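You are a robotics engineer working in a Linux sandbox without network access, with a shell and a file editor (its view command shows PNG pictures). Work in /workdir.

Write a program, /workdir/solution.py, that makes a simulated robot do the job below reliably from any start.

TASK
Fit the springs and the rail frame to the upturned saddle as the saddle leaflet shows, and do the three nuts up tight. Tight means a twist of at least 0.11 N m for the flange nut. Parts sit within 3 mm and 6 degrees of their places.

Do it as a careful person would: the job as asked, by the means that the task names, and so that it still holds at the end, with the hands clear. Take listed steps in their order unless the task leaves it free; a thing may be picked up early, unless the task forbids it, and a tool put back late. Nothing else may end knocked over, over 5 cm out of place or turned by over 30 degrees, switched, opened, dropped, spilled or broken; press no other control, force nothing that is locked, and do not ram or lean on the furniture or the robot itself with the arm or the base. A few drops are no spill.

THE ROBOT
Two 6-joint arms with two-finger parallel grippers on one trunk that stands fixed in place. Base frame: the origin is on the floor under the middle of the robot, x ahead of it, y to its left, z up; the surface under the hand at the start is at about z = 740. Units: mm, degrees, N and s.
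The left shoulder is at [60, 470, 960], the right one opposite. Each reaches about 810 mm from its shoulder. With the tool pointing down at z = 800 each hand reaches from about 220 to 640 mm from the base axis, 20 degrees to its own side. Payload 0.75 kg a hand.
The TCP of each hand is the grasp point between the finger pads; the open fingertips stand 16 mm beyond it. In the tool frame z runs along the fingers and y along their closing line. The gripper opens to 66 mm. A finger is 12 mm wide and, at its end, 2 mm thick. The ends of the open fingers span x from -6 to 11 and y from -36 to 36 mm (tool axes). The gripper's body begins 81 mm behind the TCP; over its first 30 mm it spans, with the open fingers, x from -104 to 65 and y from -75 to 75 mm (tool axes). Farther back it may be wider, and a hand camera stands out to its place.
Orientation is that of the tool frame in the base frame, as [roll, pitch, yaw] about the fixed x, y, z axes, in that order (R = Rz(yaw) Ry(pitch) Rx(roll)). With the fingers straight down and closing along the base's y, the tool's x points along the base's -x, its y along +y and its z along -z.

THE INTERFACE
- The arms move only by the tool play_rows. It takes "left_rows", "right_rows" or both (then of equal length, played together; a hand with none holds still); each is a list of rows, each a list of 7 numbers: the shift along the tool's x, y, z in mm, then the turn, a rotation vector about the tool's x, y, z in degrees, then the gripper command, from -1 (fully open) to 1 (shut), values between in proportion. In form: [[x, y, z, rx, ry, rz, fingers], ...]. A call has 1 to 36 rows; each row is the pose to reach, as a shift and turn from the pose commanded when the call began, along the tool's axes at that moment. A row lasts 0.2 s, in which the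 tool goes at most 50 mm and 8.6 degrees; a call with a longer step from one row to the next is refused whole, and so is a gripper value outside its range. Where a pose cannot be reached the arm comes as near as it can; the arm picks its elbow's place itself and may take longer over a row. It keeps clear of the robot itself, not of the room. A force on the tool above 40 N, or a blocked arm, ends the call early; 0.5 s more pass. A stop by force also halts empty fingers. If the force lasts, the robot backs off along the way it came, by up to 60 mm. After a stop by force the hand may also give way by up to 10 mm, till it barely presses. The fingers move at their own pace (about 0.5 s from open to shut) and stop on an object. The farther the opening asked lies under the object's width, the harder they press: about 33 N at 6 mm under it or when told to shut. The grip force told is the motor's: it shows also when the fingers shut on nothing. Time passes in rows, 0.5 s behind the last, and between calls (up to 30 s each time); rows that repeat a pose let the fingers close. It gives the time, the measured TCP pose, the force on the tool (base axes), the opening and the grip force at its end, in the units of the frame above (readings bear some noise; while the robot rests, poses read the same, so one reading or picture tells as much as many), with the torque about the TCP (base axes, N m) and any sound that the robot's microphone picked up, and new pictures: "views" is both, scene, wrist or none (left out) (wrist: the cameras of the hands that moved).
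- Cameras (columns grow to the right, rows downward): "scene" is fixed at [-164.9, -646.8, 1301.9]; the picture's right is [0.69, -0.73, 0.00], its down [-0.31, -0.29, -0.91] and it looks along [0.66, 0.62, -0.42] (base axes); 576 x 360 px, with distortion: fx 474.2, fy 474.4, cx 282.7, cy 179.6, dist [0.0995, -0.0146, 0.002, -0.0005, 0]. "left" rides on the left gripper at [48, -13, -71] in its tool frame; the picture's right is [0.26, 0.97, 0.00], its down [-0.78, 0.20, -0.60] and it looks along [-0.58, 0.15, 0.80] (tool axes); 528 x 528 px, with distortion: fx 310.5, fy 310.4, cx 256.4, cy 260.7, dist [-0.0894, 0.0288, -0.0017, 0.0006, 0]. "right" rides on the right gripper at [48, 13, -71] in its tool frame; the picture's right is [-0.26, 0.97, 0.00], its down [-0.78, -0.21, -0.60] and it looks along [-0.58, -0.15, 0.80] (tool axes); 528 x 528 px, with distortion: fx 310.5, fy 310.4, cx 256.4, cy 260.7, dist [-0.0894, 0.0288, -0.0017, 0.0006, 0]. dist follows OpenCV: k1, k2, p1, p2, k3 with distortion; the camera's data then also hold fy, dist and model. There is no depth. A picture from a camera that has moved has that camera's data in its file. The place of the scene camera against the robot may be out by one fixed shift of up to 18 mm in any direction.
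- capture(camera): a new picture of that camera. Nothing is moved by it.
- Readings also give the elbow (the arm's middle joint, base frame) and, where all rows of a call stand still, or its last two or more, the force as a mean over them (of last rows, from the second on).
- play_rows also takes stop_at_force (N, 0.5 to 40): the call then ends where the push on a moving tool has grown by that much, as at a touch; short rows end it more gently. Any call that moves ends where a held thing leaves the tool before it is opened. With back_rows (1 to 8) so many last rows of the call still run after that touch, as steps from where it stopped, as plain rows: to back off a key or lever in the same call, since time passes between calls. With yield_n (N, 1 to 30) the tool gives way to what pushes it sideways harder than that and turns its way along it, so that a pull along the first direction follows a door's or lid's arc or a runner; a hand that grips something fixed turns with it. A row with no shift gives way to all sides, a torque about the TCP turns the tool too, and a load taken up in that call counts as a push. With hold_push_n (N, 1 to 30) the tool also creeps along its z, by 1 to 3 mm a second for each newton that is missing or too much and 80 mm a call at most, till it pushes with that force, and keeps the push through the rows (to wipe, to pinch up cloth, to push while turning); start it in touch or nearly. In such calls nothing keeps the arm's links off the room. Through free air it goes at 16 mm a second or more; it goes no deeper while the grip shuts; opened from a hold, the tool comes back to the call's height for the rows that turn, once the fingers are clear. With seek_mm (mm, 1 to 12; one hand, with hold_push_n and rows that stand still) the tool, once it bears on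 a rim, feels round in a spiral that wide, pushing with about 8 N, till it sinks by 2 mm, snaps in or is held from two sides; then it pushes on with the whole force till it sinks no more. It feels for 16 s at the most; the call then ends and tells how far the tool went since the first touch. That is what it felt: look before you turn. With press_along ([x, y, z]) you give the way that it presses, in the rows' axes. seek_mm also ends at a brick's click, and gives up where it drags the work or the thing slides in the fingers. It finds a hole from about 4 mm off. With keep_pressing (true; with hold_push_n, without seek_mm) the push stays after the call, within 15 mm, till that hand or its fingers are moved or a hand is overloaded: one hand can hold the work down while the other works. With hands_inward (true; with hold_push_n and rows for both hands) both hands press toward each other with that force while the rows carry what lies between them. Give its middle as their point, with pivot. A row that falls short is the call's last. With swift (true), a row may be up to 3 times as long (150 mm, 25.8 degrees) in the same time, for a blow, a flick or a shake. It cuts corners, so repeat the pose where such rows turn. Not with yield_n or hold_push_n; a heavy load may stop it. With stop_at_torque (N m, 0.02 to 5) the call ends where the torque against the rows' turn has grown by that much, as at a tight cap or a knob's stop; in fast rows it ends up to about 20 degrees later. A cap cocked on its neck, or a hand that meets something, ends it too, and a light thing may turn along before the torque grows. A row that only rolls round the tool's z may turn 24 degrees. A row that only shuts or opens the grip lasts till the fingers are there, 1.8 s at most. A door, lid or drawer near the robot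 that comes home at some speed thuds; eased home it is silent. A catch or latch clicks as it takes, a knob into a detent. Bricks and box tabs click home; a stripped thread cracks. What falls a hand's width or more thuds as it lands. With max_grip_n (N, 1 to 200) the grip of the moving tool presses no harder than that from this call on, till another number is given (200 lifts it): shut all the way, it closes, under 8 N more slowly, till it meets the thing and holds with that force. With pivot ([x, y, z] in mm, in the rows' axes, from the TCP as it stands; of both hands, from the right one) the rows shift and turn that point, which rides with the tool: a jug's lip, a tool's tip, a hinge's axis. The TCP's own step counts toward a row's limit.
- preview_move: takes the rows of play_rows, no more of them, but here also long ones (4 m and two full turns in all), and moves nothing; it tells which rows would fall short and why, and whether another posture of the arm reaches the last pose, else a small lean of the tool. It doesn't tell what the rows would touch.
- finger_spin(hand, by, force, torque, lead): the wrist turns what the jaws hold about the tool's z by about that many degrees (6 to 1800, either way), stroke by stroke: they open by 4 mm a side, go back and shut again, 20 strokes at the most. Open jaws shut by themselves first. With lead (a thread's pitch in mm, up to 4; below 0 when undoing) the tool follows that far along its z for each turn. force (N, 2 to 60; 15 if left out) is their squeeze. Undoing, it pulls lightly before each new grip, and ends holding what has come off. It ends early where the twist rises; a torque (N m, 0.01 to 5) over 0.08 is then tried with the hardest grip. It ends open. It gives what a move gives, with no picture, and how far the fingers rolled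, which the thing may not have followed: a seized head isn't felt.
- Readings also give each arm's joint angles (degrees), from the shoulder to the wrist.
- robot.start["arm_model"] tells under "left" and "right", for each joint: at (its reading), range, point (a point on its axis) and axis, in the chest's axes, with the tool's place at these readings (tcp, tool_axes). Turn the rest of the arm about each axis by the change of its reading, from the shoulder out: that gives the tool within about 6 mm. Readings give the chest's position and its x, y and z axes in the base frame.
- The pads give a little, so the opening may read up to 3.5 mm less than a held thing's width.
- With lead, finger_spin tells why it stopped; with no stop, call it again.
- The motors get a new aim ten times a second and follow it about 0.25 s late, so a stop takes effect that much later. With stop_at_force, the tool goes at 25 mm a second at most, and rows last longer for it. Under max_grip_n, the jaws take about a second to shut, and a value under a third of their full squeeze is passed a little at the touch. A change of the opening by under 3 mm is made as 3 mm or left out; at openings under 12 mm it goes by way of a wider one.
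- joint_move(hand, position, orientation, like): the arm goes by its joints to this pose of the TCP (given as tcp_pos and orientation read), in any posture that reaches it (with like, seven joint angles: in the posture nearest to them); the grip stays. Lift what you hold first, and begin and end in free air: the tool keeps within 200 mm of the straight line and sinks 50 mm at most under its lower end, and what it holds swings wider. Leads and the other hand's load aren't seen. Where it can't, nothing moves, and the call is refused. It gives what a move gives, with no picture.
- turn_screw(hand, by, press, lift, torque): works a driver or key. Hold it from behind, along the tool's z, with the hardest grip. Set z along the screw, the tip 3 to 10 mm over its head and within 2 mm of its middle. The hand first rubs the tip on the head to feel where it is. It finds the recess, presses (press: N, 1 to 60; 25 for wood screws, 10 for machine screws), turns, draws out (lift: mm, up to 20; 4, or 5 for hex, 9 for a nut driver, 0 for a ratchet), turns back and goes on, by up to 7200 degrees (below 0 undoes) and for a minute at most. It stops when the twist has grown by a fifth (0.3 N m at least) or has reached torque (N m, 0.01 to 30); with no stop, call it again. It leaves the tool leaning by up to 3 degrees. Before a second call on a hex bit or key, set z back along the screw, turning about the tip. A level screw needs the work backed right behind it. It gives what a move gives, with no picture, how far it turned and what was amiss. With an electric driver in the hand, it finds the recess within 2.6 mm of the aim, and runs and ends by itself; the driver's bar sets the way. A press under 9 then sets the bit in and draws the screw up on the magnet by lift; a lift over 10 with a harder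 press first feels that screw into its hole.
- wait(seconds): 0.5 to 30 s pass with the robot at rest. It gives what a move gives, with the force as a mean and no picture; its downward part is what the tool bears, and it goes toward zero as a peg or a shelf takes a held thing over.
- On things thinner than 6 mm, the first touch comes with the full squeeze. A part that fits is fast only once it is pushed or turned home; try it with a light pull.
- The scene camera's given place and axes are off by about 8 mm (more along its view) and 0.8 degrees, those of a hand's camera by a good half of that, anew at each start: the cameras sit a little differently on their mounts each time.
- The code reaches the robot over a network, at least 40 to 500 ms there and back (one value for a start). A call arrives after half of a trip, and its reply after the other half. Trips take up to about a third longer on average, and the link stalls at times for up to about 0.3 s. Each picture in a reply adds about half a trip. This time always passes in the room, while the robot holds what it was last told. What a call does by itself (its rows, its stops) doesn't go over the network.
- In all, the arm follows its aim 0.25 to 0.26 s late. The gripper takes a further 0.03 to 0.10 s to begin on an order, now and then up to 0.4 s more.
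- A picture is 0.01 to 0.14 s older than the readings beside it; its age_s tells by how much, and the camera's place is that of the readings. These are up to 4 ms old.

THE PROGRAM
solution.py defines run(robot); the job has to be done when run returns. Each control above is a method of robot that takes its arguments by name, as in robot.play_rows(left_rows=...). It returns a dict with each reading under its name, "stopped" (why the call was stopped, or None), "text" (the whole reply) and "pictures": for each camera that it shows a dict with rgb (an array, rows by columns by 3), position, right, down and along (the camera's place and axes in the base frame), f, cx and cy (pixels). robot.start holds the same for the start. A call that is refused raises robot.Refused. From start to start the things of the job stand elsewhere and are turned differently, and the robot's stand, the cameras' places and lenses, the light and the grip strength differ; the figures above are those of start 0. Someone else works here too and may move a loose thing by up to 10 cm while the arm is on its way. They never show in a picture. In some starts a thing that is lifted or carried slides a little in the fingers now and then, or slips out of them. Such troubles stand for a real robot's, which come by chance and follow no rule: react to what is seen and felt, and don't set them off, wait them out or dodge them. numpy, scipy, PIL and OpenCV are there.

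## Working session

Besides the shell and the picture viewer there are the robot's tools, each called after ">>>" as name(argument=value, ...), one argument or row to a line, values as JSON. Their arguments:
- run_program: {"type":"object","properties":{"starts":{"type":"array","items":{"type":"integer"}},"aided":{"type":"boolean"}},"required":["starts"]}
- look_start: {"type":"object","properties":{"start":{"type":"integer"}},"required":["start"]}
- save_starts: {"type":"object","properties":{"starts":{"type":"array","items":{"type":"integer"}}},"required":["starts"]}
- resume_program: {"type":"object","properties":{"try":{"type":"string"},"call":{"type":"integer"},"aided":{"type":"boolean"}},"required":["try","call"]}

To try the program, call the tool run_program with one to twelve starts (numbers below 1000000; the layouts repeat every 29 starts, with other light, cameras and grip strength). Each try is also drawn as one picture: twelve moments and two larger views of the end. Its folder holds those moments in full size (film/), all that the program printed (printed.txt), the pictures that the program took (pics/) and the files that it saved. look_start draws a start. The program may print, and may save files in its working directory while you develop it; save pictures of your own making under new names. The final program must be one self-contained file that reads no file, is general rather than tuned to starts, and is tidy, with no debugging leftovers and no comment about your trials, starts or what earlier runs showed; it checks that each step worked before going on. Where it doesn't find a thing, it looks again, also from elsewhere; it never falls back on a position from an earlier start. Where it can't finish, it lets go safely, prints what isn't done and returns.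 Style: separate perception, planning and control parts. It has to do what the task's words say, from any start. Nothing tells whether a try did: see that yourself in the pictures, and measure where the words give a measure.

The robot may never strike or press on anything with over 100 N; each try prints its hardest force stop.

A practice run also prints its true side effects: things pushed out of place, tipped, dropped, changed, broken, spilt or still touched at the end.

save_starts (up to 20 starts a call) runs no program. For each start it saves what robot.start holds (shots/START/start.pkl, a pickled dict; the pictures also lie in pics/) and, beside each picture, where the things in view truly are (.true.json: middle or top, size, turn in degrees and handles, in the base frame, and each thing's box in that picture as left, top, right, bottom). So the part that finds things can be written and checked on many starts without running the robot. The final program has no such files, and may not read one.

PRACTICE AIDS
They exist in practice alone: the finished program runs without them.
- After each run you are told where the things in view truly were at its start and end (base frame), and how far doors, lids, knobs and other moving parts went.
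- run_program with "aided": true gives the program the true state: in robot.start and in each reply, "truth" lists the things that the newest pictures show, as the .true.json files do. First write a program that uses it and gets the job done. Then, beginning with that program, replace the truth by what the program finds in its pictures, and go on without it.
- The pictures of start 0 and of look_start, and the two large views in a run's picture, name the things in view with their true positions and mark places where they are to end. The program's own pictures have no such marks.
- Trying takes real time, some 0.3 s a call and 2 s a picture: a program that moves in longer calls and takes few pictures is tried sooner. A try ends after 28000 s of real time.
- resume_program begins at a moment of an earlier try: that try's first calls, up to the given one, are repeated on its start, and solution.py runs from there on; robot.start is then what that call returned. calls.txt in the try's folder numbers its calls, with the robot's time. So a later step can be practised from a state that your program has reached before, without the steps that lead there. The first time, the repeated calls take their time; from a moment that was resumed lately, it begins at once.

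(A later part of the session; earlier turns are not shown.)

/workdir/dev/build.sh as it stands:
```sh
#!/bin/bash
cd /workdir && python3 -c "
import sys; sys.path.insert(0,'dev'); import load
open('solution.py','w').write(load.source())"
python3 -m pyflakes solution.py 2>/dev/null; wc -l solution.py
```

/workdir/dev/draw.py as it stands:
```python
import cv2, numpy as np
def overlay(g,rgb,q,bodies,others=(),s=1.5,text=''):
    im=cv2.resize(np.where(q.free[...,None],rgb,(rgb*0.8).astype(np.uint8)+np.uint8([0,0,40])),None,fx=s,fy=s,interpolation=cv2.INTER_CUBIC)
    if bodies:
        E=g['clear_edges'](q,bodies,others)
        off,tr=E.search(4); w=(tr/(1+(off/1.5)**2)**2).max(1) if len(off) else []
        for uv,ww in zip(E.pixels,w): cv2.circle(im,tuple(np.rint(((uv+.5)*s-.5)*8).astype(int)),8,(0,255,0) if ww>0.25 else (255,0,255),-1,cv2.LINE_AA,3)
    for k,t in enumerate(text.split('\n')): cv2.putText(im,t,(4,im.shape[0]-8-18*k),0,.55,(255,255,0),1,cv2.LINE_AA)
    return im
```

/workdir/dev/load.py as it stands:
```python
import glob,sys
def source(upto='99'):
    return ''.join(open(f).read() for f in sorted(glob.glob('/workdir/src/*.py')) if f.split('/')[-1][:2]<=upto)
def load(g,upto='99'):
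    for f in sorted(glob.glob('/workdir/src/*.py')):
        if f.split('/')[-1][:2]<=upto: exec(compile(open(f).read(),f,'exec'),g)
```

View /workdir/tmp/a.png

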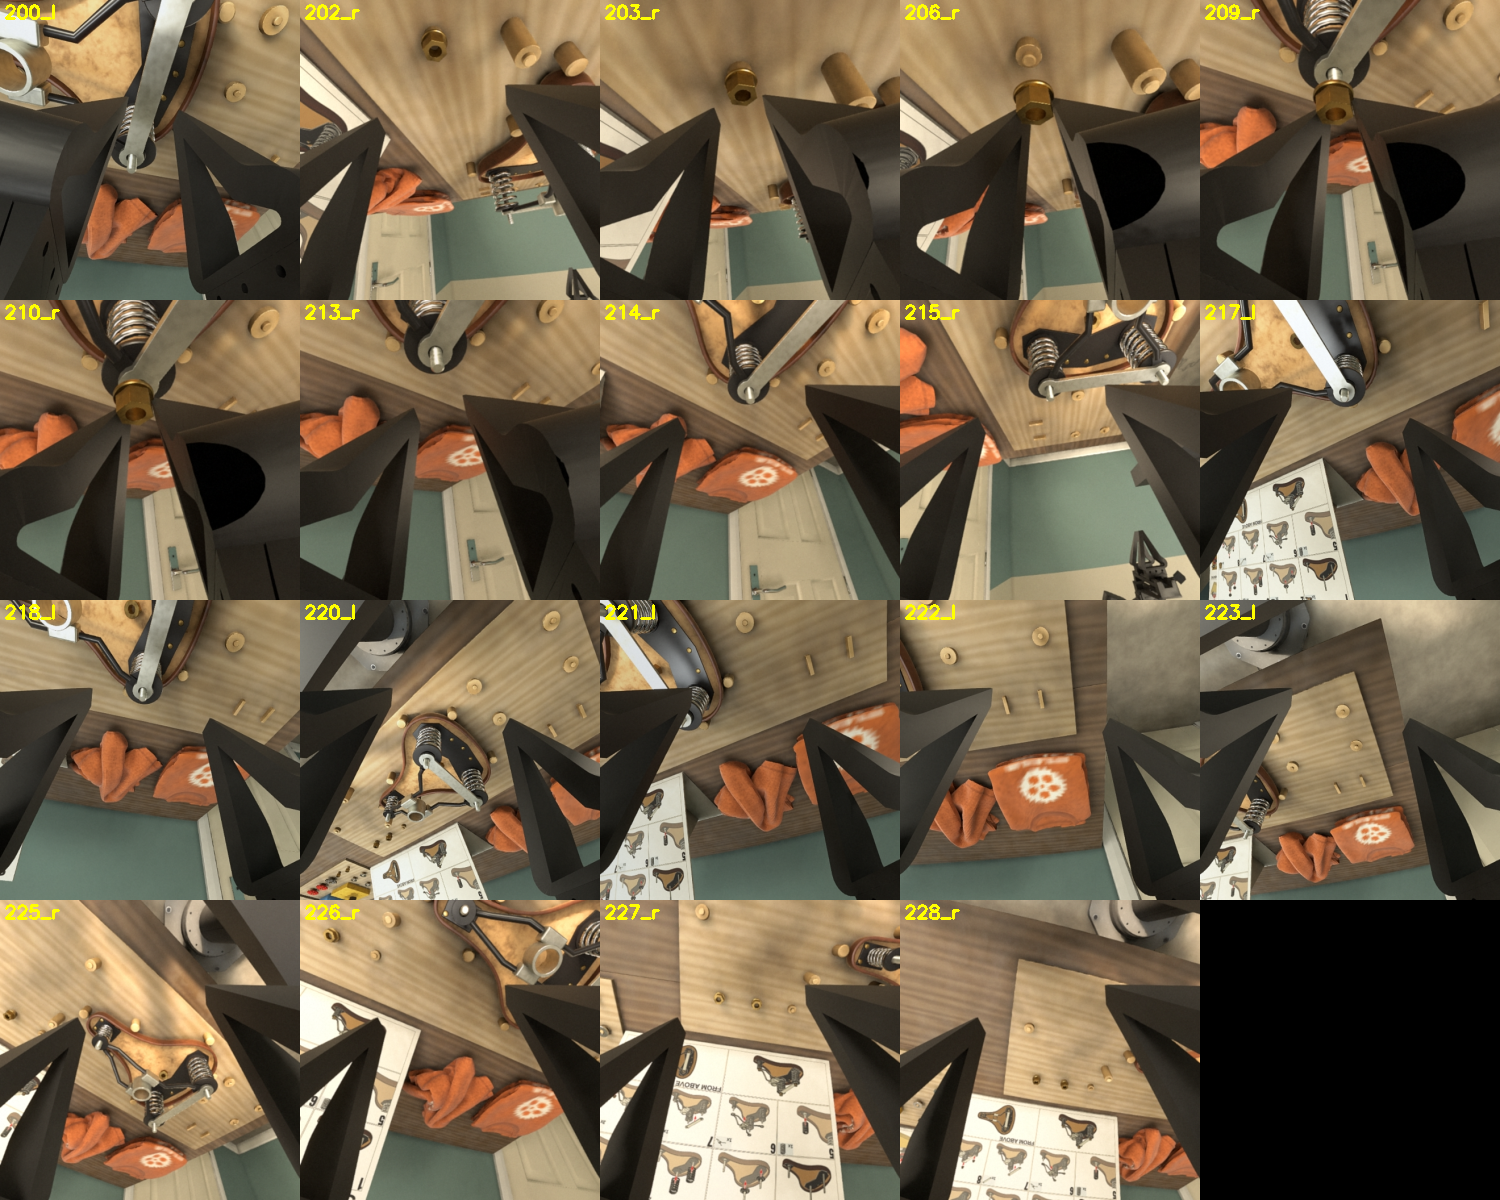

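View /workdir/tmp/b.png

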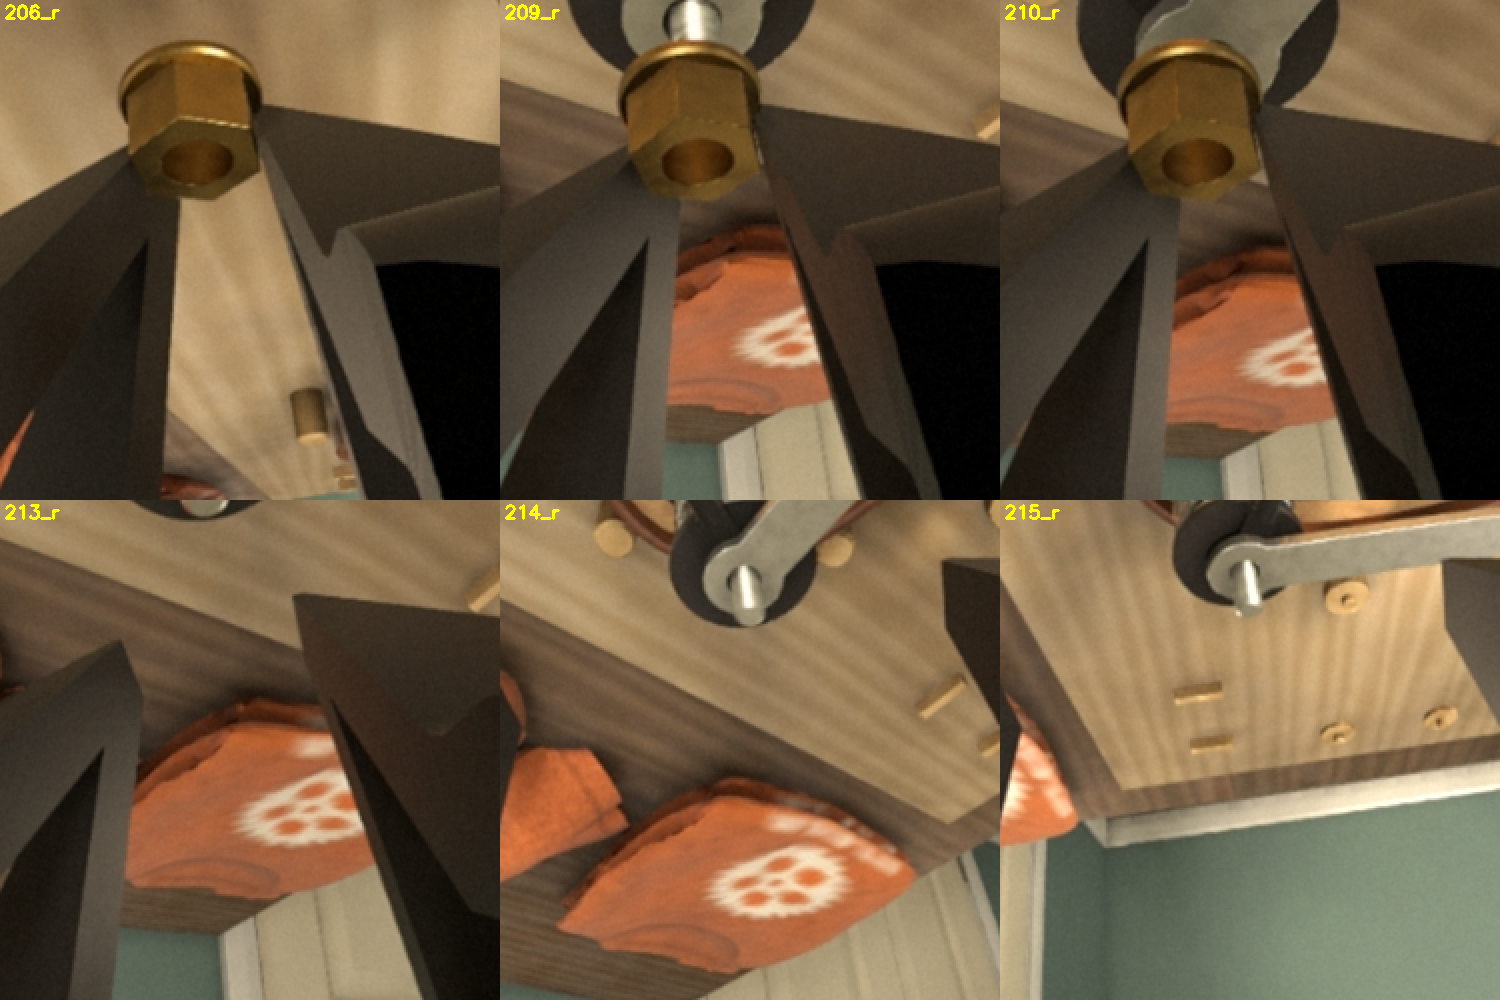

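```bash
cd /workdir && cp dev/dev_solution.py solution.py && echo "Job.PATIENCE=2" >> solution.py && cat solution.py && cat src/60_scene.py
```

```text
import sys; sys.path.insert(0,'/workdir/dev')
import load, hooks; load.load(globals())
open('source.py','w').write(load.source())
run_job=run
def run(robot): hooks.main(globals(),robot)
Job.PATIENCE=2
# ======================================================================================
# Perception: finding the saddle and the parts, and keeping track of them
# ======================================================================================

Sighting = namedtuple("Sighting", "pose share count")


def evidence_layer(picture, name, gap=7):
    """From 0 to 1, how much each pixel looks like grey metal, brass, an edge, or coils up to `gap` pixels apart."""
    if (name, gap) not in picture.evidence:
        if name == "brass":
            layer = np.minimum((picture.warm - picture.wood - 0.08) / 0.2, (picture.yellow - 0.06) / 0.12)
        elif name == "grey":
            layer = (picture.wood - picture.warm - 0.06) / 0.14
        elif name == "edge":
            slopes = np.hypot(*np.gradient(np.log(picture.bright)))
            layer = cv2.GaussianBlur(np.minimum(slopes / 0.05, 1), (0, 0), 1.2)
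        else:
            warmth, pattern = picture.coil_layers(gap)
            busy = np.clip((cv2.blur(pattern, (5, 5)) - 0.08) / 0.12, 0, 1)
            grey = np.clip((picture.wood - warmth - 0.06) / 0.14, 0, 1)
            layer = grey * (busy if name == "coil" else 1 - 0.6 * busy)
        picture.evidence[name, gap] = np.clip(layer, 0, 1).astype(np.float32)
    return picture.evidence[name, gap]


class Map:
    """What some pictures show over a rectangle of the board's plane, level by level."""

    CELL, LEVEL, MARGIN = 2.0, 3.0, 56

    def __init__(self, pictures, low, high):
        self.pictures, self.low, self.levels = pictures, np.asarray(low, float), {}
        self.shape = np.ceil(np.subtract(high, low) / self.CELL).astype(int)
        cells = np.stack(np.meshgrid(*(np.arange(-self.MARGIN, n + self.MARGIN) for n in self.shape), indexing="ij"), -1)
        self.grid = self.low + self.CELL * cells

    def level(self, name, z):
        key = name, round(z / self.LEVEL)
        if key not in self.levels:
            points = np.dstack([self.grid, np.full(self.grid.shape[:2], key[1] * self.LEVEL)])
            total, weight = np.zeros((2, *points.shape[:2]), np.float32)
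            for picture in self.pictures:
                pixels = picture.project(points)
                nearness = picture.shows(pixels) * (200 / np.linalg.norm(points - picture.eye, axis=-1)) ** 2
                total += nearness * picture.sample(evidence_layer(picture, name), pixels)
                weight += nearness
            self.levels[key] = total / np.maximum(weight, 1e-6), (weight > 0).astype(np.float32)
        return self.levels[key]

    def _mean(self, name, probes):
        total, seen = np.zeros((2, *self.shape), np.float32)
        for x, y, z in probes:
            i, j = np.clip(np.rint(np.array([x, y]) / self.CELL).astype(int) + self.MARGIN, 0, 2 * self.MARGIN)
            values, shown = self.level(name, z)
            total += values[i:i + self.shape[0], j:j + self.shape[1]]
            seen += shown[i:i + self.shape[0], j:j + self.shape[1]]
        return total / np.maximum(seen, 0.75 * len(probes))

    def peaks(self, name, inside, outside, attitudes, count, apart):
        """The best poses, with their scores, among the attitudes shifted anywhere in the rectangle."""
        scores = np.array([self._mean(name, carry(attitude, inside)) - self._mean(name, carry(attitude, outside))
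                           for attitude in attitudes])
        which, best = scores.argmax(0), scores.max(0)
        places = self.grid[self.MARGIN:-self.MARGIN, self.MARGIN:-self.MARGIN]
        found = []
        for _ in range(count):
            cell = np.unravel_index(best.argmax(), best.shape)
            found.append((float(best[cell]), shifted(attitudes[which[cell]], np.r_[places[cell], 0])))
            best[np.linalg.norm(places - places[cell], axis=-1) < apart] = -1
        return found


def saddle_guesses(picture):
    """Poses of the saddle that would explain a picture whose own pose is as the motors read it."""
    plate = Prism(PLATE, 0, 0, IRON)
    grid = np.array([(x, y, PLATE_TOP) for x in range(-72, 73, 12) for y in range(62, 110, 9)], float)
    core = np.all([plate.covers(grid + shift) for shift in circle(6) * 4], 0)
    nose = [(x, y, PLATE_TOP) for x in (-11, 11) for y in (-104, -92, -79)]
    leather = [(x, y, PLATE_TOP) for x, y in mirrored([(0, 57), (20, 51), (40, 45), (60, 40), (0, 30), (0, 0), (0, -30),
                                                       (0, -60), (30, 120), (60, 115), (85, 98), (96, 70), (25, -90)])]
    picture.wood = float(np.median(picture.warm[picture.free]))
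    seen = Map([picture], picture.eye[:2] - (120, 380), picture.eye[:2] + (380, 380))
    attitudes = [flat_pose(0, 0, TABLE_Z + BOARD_THICKNESS, yaw) for yaw in np.arange(-30, 31, 3)]
    return seen.peaks("grey", np.r_[grid[core], nose], np.array(leather), attitudes, 6, 14)


class Scene:
    """What is known of the board, the saddle and the parts."""

    LOW, HIGH = -BOARD_HALF - (75, 60), BOARD_HALF + (45, 60)
    SLIDES = np.eye(6)[:, [0, 1, 5]]
    BARE_WOOD = np.array([(x, y, 0) for x in range(-140, 141, 14) for y in range(-360, 361, 14)
                          if abs(y) > 140 or abs(x + 25) > 65 + 0.5 * max(y + 20, 0)], float)

    def __init__(self):
        self.board, self.saddle = board_body(), saddle_body()
        self.loose, self.fitted = [], []
        self.shunned = []       # pairs of an arm and a pose of its tool at which a move has failed
        self.surroundings, self.saddle_doubt = surroundings(), np.diag([0.5, 0.5, 0.2]) ** 2

    def bodies(self, but=None):
        return [body for body in [self.board, self.saddle] + self.loose + self.fitted if body is not but]

    def obstacles(self, but=None):
        """Balls (x, y, z, radius) that cover everything standing on the table."""
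        return np.concatenate([self.surroundings] + [np.c_[body.surface()] for body in self.bodies(but)])

    def judge_wood(self, picture, otherwise):
        pixels = picture.project(self.BARE_WOOD)
        pixels = pixels[picture.shows(pixels)]
        picture.wood = float(np.median(picture.sample(picture.warm, pixels[None]))) if len(pixels) > 25 else otherwise

    def locate_camera(self, picture, spread, held=lambda camera: []):
        """Fits the camera's pose and, with it, where the saddle has slid to between its pegs."""
        def sight(camera, saddle):
            picture.pose = camera
            riding = [self.saddle.at(saddle)] + [part.at(saddle @ part.place) for part in self.fitted if part.sharp]
            lying = [body for body in [self.board] + self.loose if body.sharp]
            edges = clear_edges(picture, riding + lying, [body for body in self.bodies() if not body.sharp] + held(camera))
            return [(edges, np.c_[-edges.slopes(picture.eye),
                                  edges.slopes(saddle[:3, 3]) * (edges.owners < len(riding))[:, None]])]

        start = picture.pose
        fit = Fit(sight, [start, self.saddle.pose], block_diag(spread, self.SLIDES @ np.linalg.cholesky(self.saddle_doubt)))
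        picture.pose = start
        return fit

    def follow_saddle(self, fit):
        self.saddle.pose = fit.poses[1]
        for part in self.fitted:
            part.pose = self.saddle.pose @ part.place
        self.saddle_doubt = self.SLIDES.T @ fit.covariance[6:, 6:] @ self.SLIDES + np.diag([0.15, 0.15, 0.06]) ** 2

    def add_fitted(self, part, place):
        """A nut keeps the yaw that it was seen to have."""
        yaw = bearing((inverse(self.saddle.pose) @ part.pose)[:3, 0]) if part.kind is NUT else 0.0
        part.place = place @ flat_pose(0, 0, 0, yaw)
        part.pose = self.saddle.pose @ part.place
        self.fitted.append(part)

    def saddle_touched(self):
        self.saddle_doubt = self.saddle_doubt + np.diag([1.2, 1.2, 0.6]) ** 2

    def refit(self, part, pictures, shift=2.0, rise=1.0, tilt=1.0, yaw=4.0):
        """The part's pose from pictures, near where it is thought to be."""
        spread = np.diag([shift, shift, rise, tilt, tilt, yaw if part.kind.period else 0.0])
        if part.lying:
            spread[5, 5] = yaw
        middle = carry(part.pose, (0, 0, part.kind.height / 2)) - part.pose[:3, 3]
        spread[:3] += np.radians(np.cross(middle, spread[3:].T)).T
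        return fit_body(part, pictures, self.bodies(but=part), spread)

    def pin_down(self, part, pictures, doubt):
        """As refit, but a part that rests in one of the usual ways is put just so: a picture tells depth poorly."""
        if part.lying and not part.sharp:
            return find_lying_spring(part, pictures)
        best = free = self.refit(part, pictures, doubt, doubt / 2, doubt / 2 + 0.5, doubt)
        shift, best_share = 1.5 if part.sharp else 3.0, 0.0
        spread = self.SLIDES * (shift, shift, 3.0 if part.kind.period else 0.0)
        for where in resting_poses(Part(part.kind, free.pose), pictures[0].eye):
            rise, tilt = abs(where[2, 3] - free.pose[2, 3]), angle_between(where[:3, 2], free.pose[:3, 2])
            needed = 0.6 if not part.sharp else 0.8 if rise < 4 and tilt < 7 else 0.92
            if rise < 15 and tilt < (17 if part.sharp else 28):
                fit = fit_body(part.at(where), pictures, self.bodies(but=part), spread)
                if fit.share > max(best_share, needed * free.share):
                    best, best_share = fit, fit.share
        return best

    def find_on_saddle(self, part, pictures):
        """The pose of a part near where it ought to be on the saddle; None if the pictures do not show it there."""
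        kind = part.kind
        if kind is LOWER_CUP:
            return part.pose if shows_rings(part, pictures[0], self.saddle) else None
        fit = self.refit(part, pictures, *((1.5, 3.0, 3.0, 20.0 if kind is NUT else 1.0) if part.sharp else (3.0, 5.0, 4.0)))
        if (fit.share + filling(Part(kind, fit.pose), pictures)) / 2 < 1.2 * kind.least_share:
            return None
        miss = Part(kind, fit.pose).middle - part.middle
        centred_by_collar = not part.sharp and abs(miss[2]) < 3 and length(miss[:2]) < 7
        return part.pose if centred_by_collar else fit.pose

    def discover(self, kind, pictures, wanted):
        """Adds to the loose parts those of a kind that the pictures show plainly. Gives guesses at more."""
        sighted = self._sight_parts(kind, pictures, Map(pictures, self.LOW, self.HIGH), wanted, False)
        plain = [part for part, share in sighted if share > kind.least_share + (0.05 if part.sharp else 0.25)
                 and (part.seated or kind in (FRAME, LARGE_SPRING, NOSE_SPRING))]
        self._add_loose(plain, wanted)
        return [part for part, _ in sighted if not self.overlaps(part)]

    def discover_near(self, kind, pictures, wanted, spot, reach):
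        """Adds to the loose parts those of a kind that close pictures show round a spot, however they have fallen."""
        sighted = self._sight_parts(kind, pictures, Map(pictures, spot[:2] - reach, spot[:2] + reach), wanted, True)
        self._add_loose([part for part, share in sighted if share > part.least_share], wanted)

    def _add_loose(self, parts, wanted):
        limit = len(self.loose) + wanted
        for part in parts:
            if len(self.loose) < limit and not self.overlaps(part):
                self.loose.append(part)

    def _sight_parts(self, kind, pictures, seen, wanted, fallen):
        """Parts that would explain the map, the likeliest first, each with the share of its outline that is seen."""
        found = []
        for *clue, least_score in clues(kind, fallen):
            peaks = seen.peaks(*clue, wanted + 6, min(kind.radius / 2 + 8, 30))
            guesses = [(score, Part(kind, where)) for score, where in peaks]
            guesses = [(score, part) for score, part in guesses if score > least_score and not self.overlaps(part)]
            for score, part in guesses[:wanted + 3]:
                views = best_views(part, pictures)
                if views:
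                    part, share = self._make_out(part, views, fallen)
                    found.append((share + (0.5 if part.sharp else 0.1) * score, part, share))
        return [(part, share) for _, part, share in sorted(found, key=lambda entry: -entry[0])]

    def _make_out(self, part, views, fallen):
        """The part that a rough guess turns out to be, and the share of its outline that is seen."""
        def best_from(starts):
            doubts = (2.5, 0.8 if fallen else 4.0, 5.0, 20.0) if part.kind is NUT else (4.0, 4.0, 5.0, 5.0)
            fits = [self.refit(Part(part.kind, where), views, *doubts) for where in starts]
            least_count = 0.7 * max(fit.count for fit in fits) + 1
            return max(fits, key=lambda fit: fit.support / max(fit.count, least_count)).pose

        if not part.lying:
            part.pose = best_from(fallen_poses(part) if fallen else [part.pose])
        if part.kind is LOWER_CUP and not shows_spigot(part, views):
            part = Part(UPPER_CUP, part.pose @ pose(-5 * Z_AXIS))
            part.pose = best_from([part.pose])
        fit = self.pin_down(part, views, 3.0)
        part.pose, share = fit.pose, fit.share * (fit.count >= 25)
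        return part, min(share, Part.STANDING_SPRING_SHARE + 0.02) if part.lying and not part.sharp else share

    def overlaps(self, part):
        """Whether something known stands where the part would be."""
        core = carry(part.pose, part.kind.inside)
        studs = carry(self.saddle.pose, STUD_TIPS)
        posts = np.array([solid.centre for solid in self.board.solids if isinstance(solid, Disc)])
        if part.kind is not FRAME and np.linalg.norm((np.r_[studs, posts] - core.mean(0))[:, :2], axis=1).min() < 11:
            return True
        if part.kind.period <= 60 and np.mean(core[:, 2] < floor_height(part.middle) - 2) >= 0.25:
            return True
        for other in self.loose + self.fitted:
            gaps = np.linalg.norm((core[:, None] - carry(other.pose, other.kind.inside))[..., :2], axis=2).min(1)
            middle = length((core.mean(0) - carry(other.pose, other.kind.inside).mean(0))[:2])
            if np.mean(gaps < 6) > 0.5 or (other.kind.period == 0 and middle < other.kind.radius):
                return True
        return False


def filling(part, pictures):
    """How much of the part's body looks like its metal."""
    values = []
    for picture in pictures:
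        pixels = picture.project(carry(part.pose, part.kind.inside))
        values += list(picture.sample(evidence_layer(picture, part.kind.evidence), pixels[None])[0, picture.shows(pixels)])
    return float(np.mean(values)) if len(values) > 4 else 0.0


def shows_spigot(cup, pictures):
    """Whether a cup has the ring of a spigot on its upper side; the other side is quite plain."""
    spokes = circle(32)[:, None] * np.arange(8.5, 18.1, 0.5)[:, None] + 7 * Z_AXIS
    marks = [0.0]
    for picture in pictures:
        pixels = picture.project(carry(cup.pose, spokes))
        values = cv2.blur(np.log(picture.sample(picture.bright, pixels)), (1, 3))[picture.shows(pixels).all(1)]
        plain = np.linspace(values[:, :3].mean(1), values[:, -3:].mean(1), values.shape[1]).T
        marks += list(np.abs(values - plain).max(1))
    return np.median(marks) > 0.055


def find_lying_spring(spring, pictures):
    """A spring on its side mirrors the table at its flanks, so it is found by the band of lights along its back."""
    kind = spring.kind
    middle, axis = carry(spring.pose, kind.height / 2 * Z_AXIS), unit(spring.pose[:3, 2] * (1, 1, 0))
    grid = np.array(list(itertools.product(np.linspace(-1, 1, 31), np.linspace(-1, 1, 15))))
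    band, share, count = np.all(np.abs(grid) < (0.75, 0.45), 1), 0.0, 0
    layers = [evidence_layer(picture, "coil", int(np.clip(2100 / length(picture.eye - middle), 7, 21))) for picture in pictures]
    for _ in range(5):
        middle[2] = floor_height(middle) + kind.radius
        offsets = grid * (kind.height / 2 + 6, kind.radius + 3) @ np.array([axis, np.cross(Z_AXIS, axis)])
        shown, weights = np.zeros((2, len(grid)))
        for picture, layer in zip(pictures, layers):
            pixels = picture.project(middle + offsets + 0.3 * kind.radius * Z_AXIS)
            shown += picture.shows(pixels)
            weights += picture.shows(pixels) * picture.sample(layer, pixels[None])[0]
        weights /= np.maximum(shown, 1)
        share, count = 0.6 * weights[band].sum() / max(np.count_nonzero(shown[band]), 1), np.count_nonzero(shown)
        if np.mean(shown[band] > 0) < 0.97 or share < 0.1:
            break
        middle += np.average(offsets, 0, weights)
        longest = np.linalg.eigh(np.cov(offsets.T, aweights=weights))[1][:, -1]
        axis = longest * np.sign(longest @ axis)
    rotation = turn(swing(spring.pose[:3, 2], axis)) @ spring.pose[:3, :3]
    return Sighting(pose(middle - axis * kind.height / 2, rotation), share, count)


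def shows_rings(cup, picture, saddle):
    """Whether both faint rims of a lower cup stand out on the plate, which is of the same iron."""
    for radius, z in ((21.0, 3.0), (12.8, 9.0)):
        spokes = carry(cup.pose, circle(48)[:, None] * (radius + np.linspace(-3.75, 3.75, 31))[:, None] + z * Z_AXIS)
        pixels, sights = picture.project(spokes), spokes[:, 15] - picture.eye
        hidden = [struck < np.linalg.norm(sights, axis=1) - 12 for _, struck in saddle.strikes(picture.eye, unit(sights))]
        clear = picture.shows(pixels).all(1) & ~np.any(hidden, 0)
        values = np.log(picture.sample(picture.bright, pixels))
        slopes = cv2.blur(values[:, 6:] - values[:, :-6], (1, 3))
        steps = np.abs(slopes - np.median(slopes, 1, keepdims=True))[clear, 6:19].max(1)
        if len(steps) < 10 or np.median(steps) < 0.07:
            return False
    return True


def sits(where, place):
    """Whether a part is at its place, as far as a picture can tell."""
    miss = twist_between(where, place)
    return length(miss[:2]) < 3.5 and abs(miss[2]) < 3.5 and angle_between(where[:3, 2], place[:3, 2]) < 6


def resting_poses(part, eye):
    """Poses of rest that look like the part's own from the eye: square on a support, or leaning off the board's edge."""
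    kind = part.kind
    mark = kind.height * (0.5 if part.sharp else 1.0) * Z_AXIS      # the point of it that is seen best
    sight, upright = carry(part.pose, mark) - eye, turn(swing(part.pose[:3, 2], Z_AXIS)) @ part.pose[:3, :3]

    def on_sight(rotation, z):
        """The flatter the line of sight, the less a change of height is put down to a slide along it."""
        place, way = eye + sight - rotation @ mark, unit(sight)
        place += (z - place[2]) * way[2] / (way[2] ** 2 + 0.25 ** 2) * way
        return pose((*place[:2], z), rotation)

    def overhang(where):
        return np.r_[where[:2, 3] - np.clip(where[:2, 3], -BOARD_HALF, BOARD_HALF), 0]

    floors = set() if kind is FRAME else {-BOARD_THICKNESS, 0.0, HOLLOW_FLOOR, PLATE_TOP}
    for z in {z for _, _, z in SEATS.get(kind, ())} | floors:
        where = on_sight(upright, z)
        if support_height(kind, where[:3, 3]) == z and (z >= 0 or length(overhang(where)) > kind.radius - 3):
            yield where
    if kind is LARGE_SPRING:
        away = unit(overhang(on_sight(upright, -6)))
        where = on_sight(turn(LEAN * np.cross(Z_AXIS, away)) @ upright, kind.radius * np.sin(np.radians(LEAN)) - BOARD_THICKNESS)
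        if 5 < length(overhang(where)) < kind.radius + 3:
            yield where


def clues(kind, fallen):
    """What to look for in a map: a layer, probes inside and outside the part, its poses over the origin, a least score."""
    levels = (0, 7, 15, 23, 31) if fallen else (0, 7)
    if kind is FRAME:
        rests = [FRAME_LYING] + [pose(z * Z_AXIS) for z in (24, 36) if fallen]
        groups = [[flat_pose(0, 0, 0, yaw) @ rest for yaw in range(0, 360, 3) for rest in rests],
                  [pose(FRAME_ON_POSTS[2, 3] * Z_AXIS)]]
    elif kind.evidence == "coil":
        on_side = pose((-kind.height / 2, 0, kind.radius - 3), turn(90 * Y_AXIS))
        groups = [[pose(z * Z_AXIS) for z in (0, -BOARD_THICKNESS, PLATE_TOP)[:2 + fallen]],
                  [flat_pose(0, 0, z, yaw) @ on_side for yaw in range(0, 180, 15) for z in (0, PLATE_TOP)[:1 + fallen]]]
    else:
        groups = [[flat_pose(0, 0, z, yaw) for yaw in (range(0, 180, 4) if kind is BRACE else [0]) for z in levels]]
    found = [(kind.evidence, kind.inside, kind.outside, group, kind.least_score - 0.07 * fallen) for group in groups]
    if kind is LOWER_CUP and fallen:        # on the plate, which is of the same iron, only its bore and rim show
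        rims, faces = (np.r_[ring_probes(inner, [9], 12), ring_probes(outer, [3], 12)] for inner, outer in ((4.5, 21), (8.5, 17)))
        found.append(("edge", rims, faces, [pose(z * Z_AXIS) for z in (PLATE_TOP, PLATE_TOP + 6)], 0.15))
    return found


def fallen_poses(part):
    """How a fallen part that seems to stand there may lie: a nut also on its head or side, any other part aslant."""
    if part.kind is not NUT:
        return [part.pose] + [turned_about(part.pose, part.middle, 20 * axis) for axis in circle(6)]
    ground = np.r_[part.middle[:2], support_height(NUT, part.middle)]
    return [tilted(NUT, ground + z * Z_AXIS, tilt, yaw)
            for tilt, z, period in ((0, 6.0, 60), (180, 5.5, 60), (98, 8.0, 360)) for yaw in range(0, period, 30)]


def best_views(part, pictures, count=3):
    """The pictures that show the most of a part, and largest."""
    points = carry(part.pose, part.kind.inside)
    shares = [np.mean(picture.shows(picture.project(points))) for picture in pictures]
    worth = [share ** 2 / length(picture.eye - points.mean(0)) for share, picture in zip(shares, pictures)]
    return [pictures[k] for k in np.argsort(worth)[::-1][:count] if shares[k] > 0.45]
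```

>>> run_program(
  starts=[309],
  aided=true,
)

```text
start 309: the program ran to its end; ended at 1199 s after 387 calls; force stops 0; side effects: none; picture: runs/056_start309/film.png
truly, at the start (base frame, mm): spring cup middle [335.0, 150.0, 761.0], turned -90.0 degrees; spring cup middle [335.0, 290.0, 757.0], turned -90.0 degrees; large coil spring middle [410.0, 218.0, 779.0], turned -21.0 degrees; spring cup middle [410.0, 150.0, 761.0], turned -90.0 degrees; spring cup middle [410.0, 290.0, 757.0], turned -90.0 degrees; large coil spring middle [259.0, 185.0, 770.0], turned -44.0 degrees; small nose spring middle [463.0, 133.0, 769.0], turned -20.0 degrees; rail frame middle [377.0, -313.0, 764.0], turned 104.0 degrees; cross brace middle [500.0, 245.0, 760.0], turned -90.0 degrees; flange nut middle [505.0, -217.0, 762.0], turned -90.0 degrees; flange nut middle [505.0, -279.0, 762.0], turned -90.0 degrees; flange nut middle [505.0, -341.0, 762.0], turned -90.0 degrees; saddle top middle [405.0, -35.0, 805.0], turned -90.0 degrees; saddle board middle [430.0, -40.0, 764.0], turned -90.0 degrees
truly, at the end (base frame, mm): spring cup middle [466.0, 39.0, 776.0], turned -75.0 degrees; spring cup middle [466.0, 39.0, 833.0], turned 148.0 degrees; large coil spring middle [466.0, 40.0, 805.0], turned -39.0 degrees; spring cup middle [346.0, 43.0, 776.0], turned -61.0 degrees; spring cup middle [346.0, 44.0, 833.0], turned -151.0 degrees; large coil spring middle [345.0, 44.0, 805.0], turned -46.0 degrees; small nose spring middle [400.0, -128.0, 792.0], turned 9.0 degrees; rail frame middle [403.0, -44.0, 837.0], turned -92.0 degrees; cross brace middle [406.0, 42.0, 843.0], turned -2.0 degrees; flange nut middle [346.0, 44.0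, 851.0], turned -159.0 degrees; flange nut middle [401.0, -128.0, 821.0], turned -81.0 degrees; cage nut middle [540.0, -630.0, 761.0], turned -90.0 degrees; saddle leaflet middle [700.0, -315.0, 873.0], turned -90.0 degrees; saddle board middle [429.0, -39.0, 764.0], turned -90.0 degrees
c94 Setback: the left arm was stopped on its way (stopped in row 10 (left hand): the held thing left the tool; the commanded pose is now the measured one).
c309 The flange nut on the far stud is tight: the twist reads 0.25 N m.
c345 The flange nut on the near stud is tight: the twist reads 0.34 N m.
c385 The flange nut on the nose stud is tight: the twist reads 0.29 N m.
c387 The saddle is assembled and its three nuts are tight.
real time 1940
```

```bash
cd /workdir && dev/build.sh && cmp solution.py old/solution_054.py; grep -n "STEP\|SAY" runs/056_start309/trace.txt | cut -c1-200
```

```text
2720 solution.py
1:STEP fit lower spring cup on the far stud c0 t0 rt1
105:STEP fit lower spring cup on the near stud c33 t105 rt84
184:STEP fit large spring on the far stud c53 t154 rt137
245:STEP fit large spring on the near stud c71 t205 rt187
304:STEP fit upper spring cup on the far stud c88 t254 rt231
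323:SAY c94 t271 rt243 Setback: the left arm was stopped on its way (stopped in row 10 (left hand): the held thing left the tool; the commanded pose is now the measured one).
328:STEP fit upper spring cup on the far stud c97 t276 rt245
426:STEP fit upper spring cup on the near stud c126 t377 rt339
495:STEP fit nose spring on the nose stud c143 t416 rt390
570:STEP fit rail frame c165 t480 rt468
617:STEP fit cross brace c178 t518 rt537
688:STEP fit flange nut on the far stud c197 t568 rt616
747:STEP fit flange nut on the near stud c214 t611 rt675
788:STEP fit flange nut on the nose stud c226 t641 rt719
828:STEP tighten 3 c238 t671 rt760
956:SAY c309 t892 rt1335 The flange nut on the far stud is tight: the twist reads 0.25 N m.
957:STEP tighten 2 c309 t892 rt1335
1037:SAY c345 t1041 rt1648 The flange nut on the near stud is tight: the twist reads 0.34 N m.
1038:STEP tighten 1 c345 t1041 rt1648
1122:SAY c385 t1189 rt1934 The flange nut on the nose stud is tight: the twist reads 0.29 N m.
1127:SAY c387 t1198 rt1940 The saddle is assembled and its three nuts are tight.
```

```bash
cd /workdir && cmp solution.py old/solution_054.py && echo built; sed -n 688,828p runs/056_start309/trace.txt | grep -v "^  [lr] c\|see#" | cut -c1-190; cat runs/055_start309/pics/209_right.json; echo; cat runs/055_start309/pics/210_right.json; echo; cat dev/off.py
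```

```text
built
STEP fit flange nut on the far stud c197 t568 rt616
PLAN flange nut right cost 1.2+0.8 pitch 25->25 yaw 88->45 from [75.5 -177.0 8.0] to [35.8 80.6 104.9]
    fit(pin_down) #199 share 0.71 n 67 d [0.4 2.2 -2.1 1.1 1.9 1.2] at [75.9 -174.8 5.9] tilt [2.0 -1.1]
    fit(_resight) #199 share 0.51 n 52 d [0.2 0.1 0.0 0.0 0.0 0.0] at [76.9 -171.6 0.0] tilt [-0.0 0.0]
    fit(_resight) #199 share 0.58 n 67 d [-0.1 0.2 0.0 0.0 0.0 0.7] at [75.8 -175.8 8.0] tilt [-0.0 0.0]
    fit(pin_down) #200 share 0.66 n 66 d [-0.5 -1.1 0.8 0.0 0.5 -0.0] at [75.3 -177.0 8.8] tilt [0.5 -0.0]
    fit(_resight) #200 share 0.52 n 46 d [1.3 1.8 0.0 -0.0 -0.0 -0.1] at [77.8 -168.0 0.0] tilt [0.0 -0.0]
    fit(_resight) #200 share 0.51 n 66 d [0.3 1.6 0.0 0.0 0.0 0.3] at [75.7 -174.7 8.0] tilt [0.0 0.0]
  set_opening 0 c202 t585 rt628 -> 13.2 gf 28.8
    fit(_find_in_hand) #203 share 0.97 n 33 d [-0.0 0.1 0.2 -0.0 -0.0 0.0] at [75.4 -177.2 38.0] tilt [0.6 0.2]
    IN HAND hold [-0.0 0.0 1.3 -0.2 -0.0 0.1]
  _thread [7.3]
  _align [11.8, 0.7]
    fit(_find_in_hand) #205 share 0.95 n 33 d [-0.0 -0.0 0.2 0.0 0.0 -0.0] at [35.3 80.0 114.4] tilt [0.1 0.4]
    IN HAND True hold [0.0 -0.0 1.2 -0.3 0.0 0.2] miss [0.7 0.7 -9.5 0.4 -0.1 0.3]
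    fit(_find_in_hand) #206 share 0.95 n 33 d [-0.0 0.0 0.1 -0.0 0.0 0.0] at [35.3 80.3 114.5] tilt [0.0 0.3]
    IN HAND True hold [0.0 0.0 1.2 -0.3 0.0 0.2] miss [0.6 0.4 -9.6 0.3 -0.0 0.3]
    fit(_find_in_hand) #207 share 0.94 n 33 d [0.0 0.0 0.1 0.0 0.0 -0.0] at [36.7 80.5 115.0] tilt [-0.4 0.2]
    IN HAND True hold [0.0 0.0 1.2 -0.3 -0.0 0.2] miss [-0.8 0.3 -10.1 0.2 0.4 0.3]
    fit(_find_in_hand) #208 share 0.92 n 33 d [0.0 -0.0 0.1 0.1 -0.0 -0.0] at [37.0 81.3 115.3] tilt [-0.5 -0.1]
    IN HAND True hold [0.0 -0.0 1.2 -0.3 -0.1 0.2] miss [-1.1 -0.5 -10.4 -0.1 0.5 0.3]
    fit(_find_in_hand) #209 share 0.96 n 33 d [-0.0 0.0 0.2 0.1 0.0 -0.0] at [36.9 81.4 113.8] tilt [-0.5 -0.2]
    IN HAND True hold [0.0 -0.0 1.2 -0.3 -0.1 0.3] miss [-1.0 -0.5 -8.9 -0.2 0.5 0.3]
    fit(_find_in_hand) #210 share 0.94 n 33 d [-0.0 0.0 0.2 -0.0 0.0 -0.0] at [35.9 80.9 113.2] tilt [0.0 0.4]
    IN HAND True hold [0.0 0.0 1.2 -0.3 -0.0 0.2] miss [-0.0 -0.1 -8.3 0.4 -0.0 -0.1]
  _dip [10.0]
    fit(_find_in_hand) #211 share 0.91 n 30 d [0.8 0.8 1.3 0.2 -0.2 0.0] at [35.0 80.1 105.5] tilt [0.2 0.8]
    IN HAND True hold [-1.5 0.0 0.6 -0.2 -0.3 0.2] miss [0.8 0.8 -0.6 0.8 -0.2 -0.1]
  _lower [4.0]
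  _let_go []
  set_opening 25.0 c213 t608 rt673 -> 25.2 gf 0.0
    fit(find_on_saddle) #214 share 0.77 n 66 d [-1.0 -0.0 1.3 2.4 1.9 1.7] at [34.5 80.2 106.2] tilt [2.1 -1.6]
  ON SADDLE flange nut [-1.0 -0.0 1.3 2.4 1.9 1.7]
STEP fit flange nut on the near stud c214 t611 rt675
PLAN flange nut right cost 0.1+0.1 pitch 10->10 yaw 29->60 from [75.5 -239.1 8.0] to [-84.6 80.3 104.9]
    fit(pin_down) #215 share 0.66 n 77 d [1.0 0.7 -0.2 1.7 -0.8 0.3] at [76.5 -238.3 7.8] tilt [-0.8 -1.7]
    fit(_resight) #215 share 0.66 n 74 d [-0.1 -0.0 0.0 -0.0 -0.0 -0.0] at [76.2 -238.5 8.0] tilt [-0.0 0.0]
    fit(pin_down) #216 share 0.68 n 67 d [0.5 0.1 -0.3 0.8 0.1 0.3] at [76.7 -238.4 7.7] tilt [0.1 -0.8]
    fit(_resight) #216 share 0.48 n 55 d [0.6 -0.7 0.0 -0.0 0.0 0.5] at [81.3 -238.1 0.0] tilt [0.0 -0.0]
    fit(_resight) #216 share 0.65 n 67 d [0.0 0.0 0.0 -0.0 0.0 0.9] at [76.6 -238.5 8.0] tilt [0.0 -0.0]
  set_opening 0 c218 t622 rt684 -> 13.2 gf 28.8
    fit(_find_in_hand) #219 share 0.52 n 29 d [0.0 -0.1 -0.2 0.1 -0.0 -0.0] at [76.9 -238.2 38.1] tilt [-0.1 -0.3]
    IN HAND hold [-0.2 -0.1 0.8 -0.2 -0.3 0.4]
  _thread [7.3]
  _align [11.8, 0.7]
    fit(_find_in_hand) #221 share 0.55 n 30 d [-0.3 -0.1 -0.1 0.2 0.2 -0.0] at [-85.4 80.3 116.0] tilt [-0.0 0.0]
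    IN HAND True hold [-0.0 0.1 0.8 -0.4 -0.4 0.4] miss [0.6 -0.0 -11.1 0.0 0.0 0.4]
    fit(_find_in_hand) #222 share 0.58 n 31 d [-0.3 -0.3 0.1 -0.1 0.1 -0.0] at [-84.9 81.2 117.6] tilt [-0.3 0.0]
    IN HAND True hold [0.2 0.1 0.5 -0.4 -0.2 0.4] miss [-0.1 -0.8 -12.7 0.0 0.3 0.4]
  _dip [14.4]
    fit(_find_in_hand) #223 share 0.53 n 31 d [-0.2 -0.2 0.1 -0.0 0.1 -0.0] at [-85.6 80.3 105.4] tilt [0.2 0.9]
    IN HAND True hold [0.3 0.1 0.4 -0.3 -0.1 0.4] miss [0.4 -0.1 -0.5 0.9 -0.2 0.6]
  _lower [4.0]
  _let_go []
  set_opening 25.0 c225 t639 rt717 -> 25.2 gf 0.2
    fit(find_on_saddle) #226 share 0.71 n 70 d [-0.7 0.1 -0.6 0.3 2.2 1.1] at [-85.6 80.2 104.3] tilt [2.4 0.7]
  ON SADDLE flange nut [-0.7 0.1 -0.6 0.3 2.2 1.1]
STEP fit flange nut on the nose stud c226 t641 rt719
PLAN flange nut right cost 0.0+0.0 pitch 0->0 yaw 31->46 from [75.6 -301.4 8.0] to [-23.2 -89.4 74.7]
    fit(pin_down) #227 share 0.71 n 81 d [-0.3 -0.0 2.0 -0.6 0.2 -0.4] at [75.3 -301.4 10.0] tilt [0.2 0.6]
    fit(_resight) #227 share 0.66 n 81 d [0.2 0.1 0.0 -0.0 0.0 -0.2] at [76.0 -301.2 8.0] tilt [-0.0 0.0]
    fit(pin_down) #228 share 0.68 n 71 d [0.2 0.1 -0.2 0.5 -0.1 -0.2] at [76.2 -301.1 7.8] tilt [-0.1 -0.5]
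    fit(_resight) #228 share 0.66 n 71 d [-0.0 -0.0 0.0 -0.0 0.0 -0.5] at [76.1 -301.1 8.0] tilt [-0.0 -0.0]
  set_opening 0 c230 t652 rt727 -> 13.2 gf 28.6
    fit(_find_in_hand) #231 share 0.64 n 30 d [0.3 -0.2 -0.2 0.1 -0.4 0.0] at [77.5 -301.4 37.1] tilt [-0.4 -0.0]
    IN HAND hold [-0.9 -0.3 1.4 0.1 -0.6 0.2]
  _thread [7.3]
  _align [11.8, 0.7]
    fit(_find_in_hand) #233 share 0.62 n 30 d [0.1 -0.2 -0.2 0.4 -0.2 -0.0] at [-21.8 -88.4 85.2] tilt [-0.0 -0.1]
    IN HAND True hold [-0.7 -0.4 1.5 -0.1 -0.8 0.3] miss [-2.0 -1.4 -10.5 -0.1 0.0 -0.1]
    fit(_find_in_hand) #234 share 0.64 n 30 d [0.1 -0.0 -0.1 0.1 -0.1 -0.1] at [-22.7 -89.3 84.7] tilt [0.4 0.3]
    IN HAND True hold [-0.7 -0.3 1.4 -0.1 -0.6 0.3] miss [-1.1 -0.6 -10.0 0.3 -0.4 -0.1]
  _dip [11.7]
    fit(_find_in_hand) #235 share 0.61 n 30 d [0.2 -0.0 -0.1 0.4 -0.2 -0.0] at [-23.7 -89.7 75.2] tilt [0.9 0.7]
    IN HAND True hold [-0.8 -0.3 1.5 -0.2 -0.8 0.3] miss [-0.7 -0.4 -0.5 0.7 -0.9 -0.2]
  _lower [4.0]
  _let_go []
  set_opening 25.0 c237 t668 rt758 -> 25.2 gf 0.0
    fit(find_on_saddle) #238 share 0.69 n 81 d [0.3 0.0 1.5 0.6 -3.0 -1.2] at [-23.7 -90.1 76.2] tilt [-2.1 0.0]
  ON SADDLE flange nut [0.3 0.0 1.5 0.6 -3.0 -1.2]
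STEP tighten 3 c238 t671 rt760
{"position": [402.8, 0.6, 930.4], "right": [-0.4868, 0.8627, 0.137], "down": [0.4816, 0.1342, 0.866], "along": [0.7288, 0.4876, -0.4808], "f": 310.5, "cx": 256.4, "cy": 260.7, "fy": 310.4, "dist": [-0.0894, 0.0288, -0.0017, 0.0006, 0], "model": "radial", "age_s": 0.047}
{"position": [403.3, -0.7, 922.6], "right": [-0.4873, 0.8638, 0.1285], "down": [0.4876, 0.1471, 0.8606], "along": [0.7245, 0.482, -0.4929], "f": 310.5, "cx": 256.4, "cy": 260.7, "fy": 310.4, "dist": [-0.0894, 0.0288, -0.0017, 0.0006, 0], "model": "radial", "age_s": 0.039}
import sys,time,pickle,json,glob; sys.path.insert(0,'/workdir/dev')
import load; load.load(globals(),'99')
from draw import overlay
from sheet import sheet
from hooks import f
np.set_printoptions(precision=2,suppress=True,linewidth=200)
KINDS={k.name:k for k in (LOWER_CUP,UPPER_CUP,LARGE_SPRING,NOSE_SPRING,FRAME,BRACE,NUT)}
def rundir(r): return sorted(glob.glob(f'/workdir/runs/{r}*'))[-1] if '_' not in r else '/workdir/runs/%s_start%s'%tuple(r.split('_'))
def getlog(r):
    d=rundir(r); fh=open(d+'/log.pkl','rb'); out=[]
    while True:
        try: out.append(pickle.load(fh))
        except Exception: break
    calls=[e['call'] for e in out if e['kind']=='call' and e['args'].get('views')]
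    files=sorted(glob.glob(d+'/pics/*t.png'),key=lambda p:int(p.split('/')[-1].split('_')[0]))[-len(calls):]
    M=dict(zip(calls,files))
    for e in out: e['stem']=M.get(e['call'],'')[:-4]
    return out
def mkpic(e):
    stem=e['stem']
    d=json.load(open(stem+'.json')); d['rgb']=np.ascontiguousarray(cv2.imread(stem+'.png')[...,::-1]); q=Picture(d); q.rgb=d['rgb']; q.pose=e['pose']; q.wood=e['wood']; q.n=e['call']; q.side=e['side']
    q.free=free_of_fingers(q,e['mount'],e['opening']); q.e=e; return q
def mkscene(e):
    S=Scene(); S.saddle.pose=e['saddle']
    for n,P,fitted in e['parts']:
        p=Part(KINDS[n],P); (S.fitted if fitted else S.loose).append(p)
        if fitted: p.place=inverse(S.saddle.pose)@P
    return S
def heldof(e): return [Part(KINDS[e['held']],e['pose']@inverse(e['mount'])@e['hold'])] if e['held'] else []
def pics(r,ns=None): return [mkpic(e) for e in getlog(r) if e['kind']=='see' and (ns is None or e['call'] in ns)]
def truth(k):
    T={}
    for fn in glob.glob(f'/workdir/shots/{k%29}/pics/*.true.json'):
        for t in json.load(open(fn))['things']: T[(t['name'],tuple(t['centre']))]=t
    B=[np.array(c) for n,c in T if n=='saddle board'][0]; B[2]=749
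    return [(n,np.array(c)-B,t.get('yaw'),t.get('tilt')) for (n,c),t in T.items()]
def zoom(q,bodies,others,c,r,size=300,text=''):
    d=length(q.eye-c); u=q.project(np.array(c,float)); s=size/(2*310*r/d)
    M=np.array([[s,0,size/2-s*u[0]],[0,s,size/2-s*u[1]]]); im=cv2.warpAffine(q.rgb,M,(size,size),flags=cv2.INTER_CUBIC)
    if bodies:
        E=clear_edges(q,bodies,others); off,tr=E.search(4)
        for k in range(len(off)):
            w=tr[k]/(1+(off[k]/1.5)**2)**2; p=M@np.r_[E.pixels[k],1]
            cv2.circle(im,tuple(np.rint(p*8).astype(int)),10,(0,255,0) if w.max()>.25 else (255,0,255),-1,cv2.LINE_AA,3)
            if tr[k,0]>0.3: cv2.line(im,tuple(np.rint(p*8).astype(int)),tuple(np.rint(M@np.r_[E.pixels[k]+off[k,0]*E.across[k],1]*8).astype(int)),(255,0,0),1,cv2.LINE_AA,3)
    cv2.putText(im,f'{q.n} d{d:.0f} {text}',(3,14),0,.45,(255,255,0),1,cv2.LINE_AA); return im
def tile(ims,cols,path='/workdir/tmp/a.png'):
    ims=list(ims); ims+=[np.zeros_like(ims[0])]*(-len(ims)%cols)
    cv2.imwrite(path,np.vstack([np.hstack(ims[k:k+cols]) for k in range(0,len(ims),cols)])[...,::-1])
```

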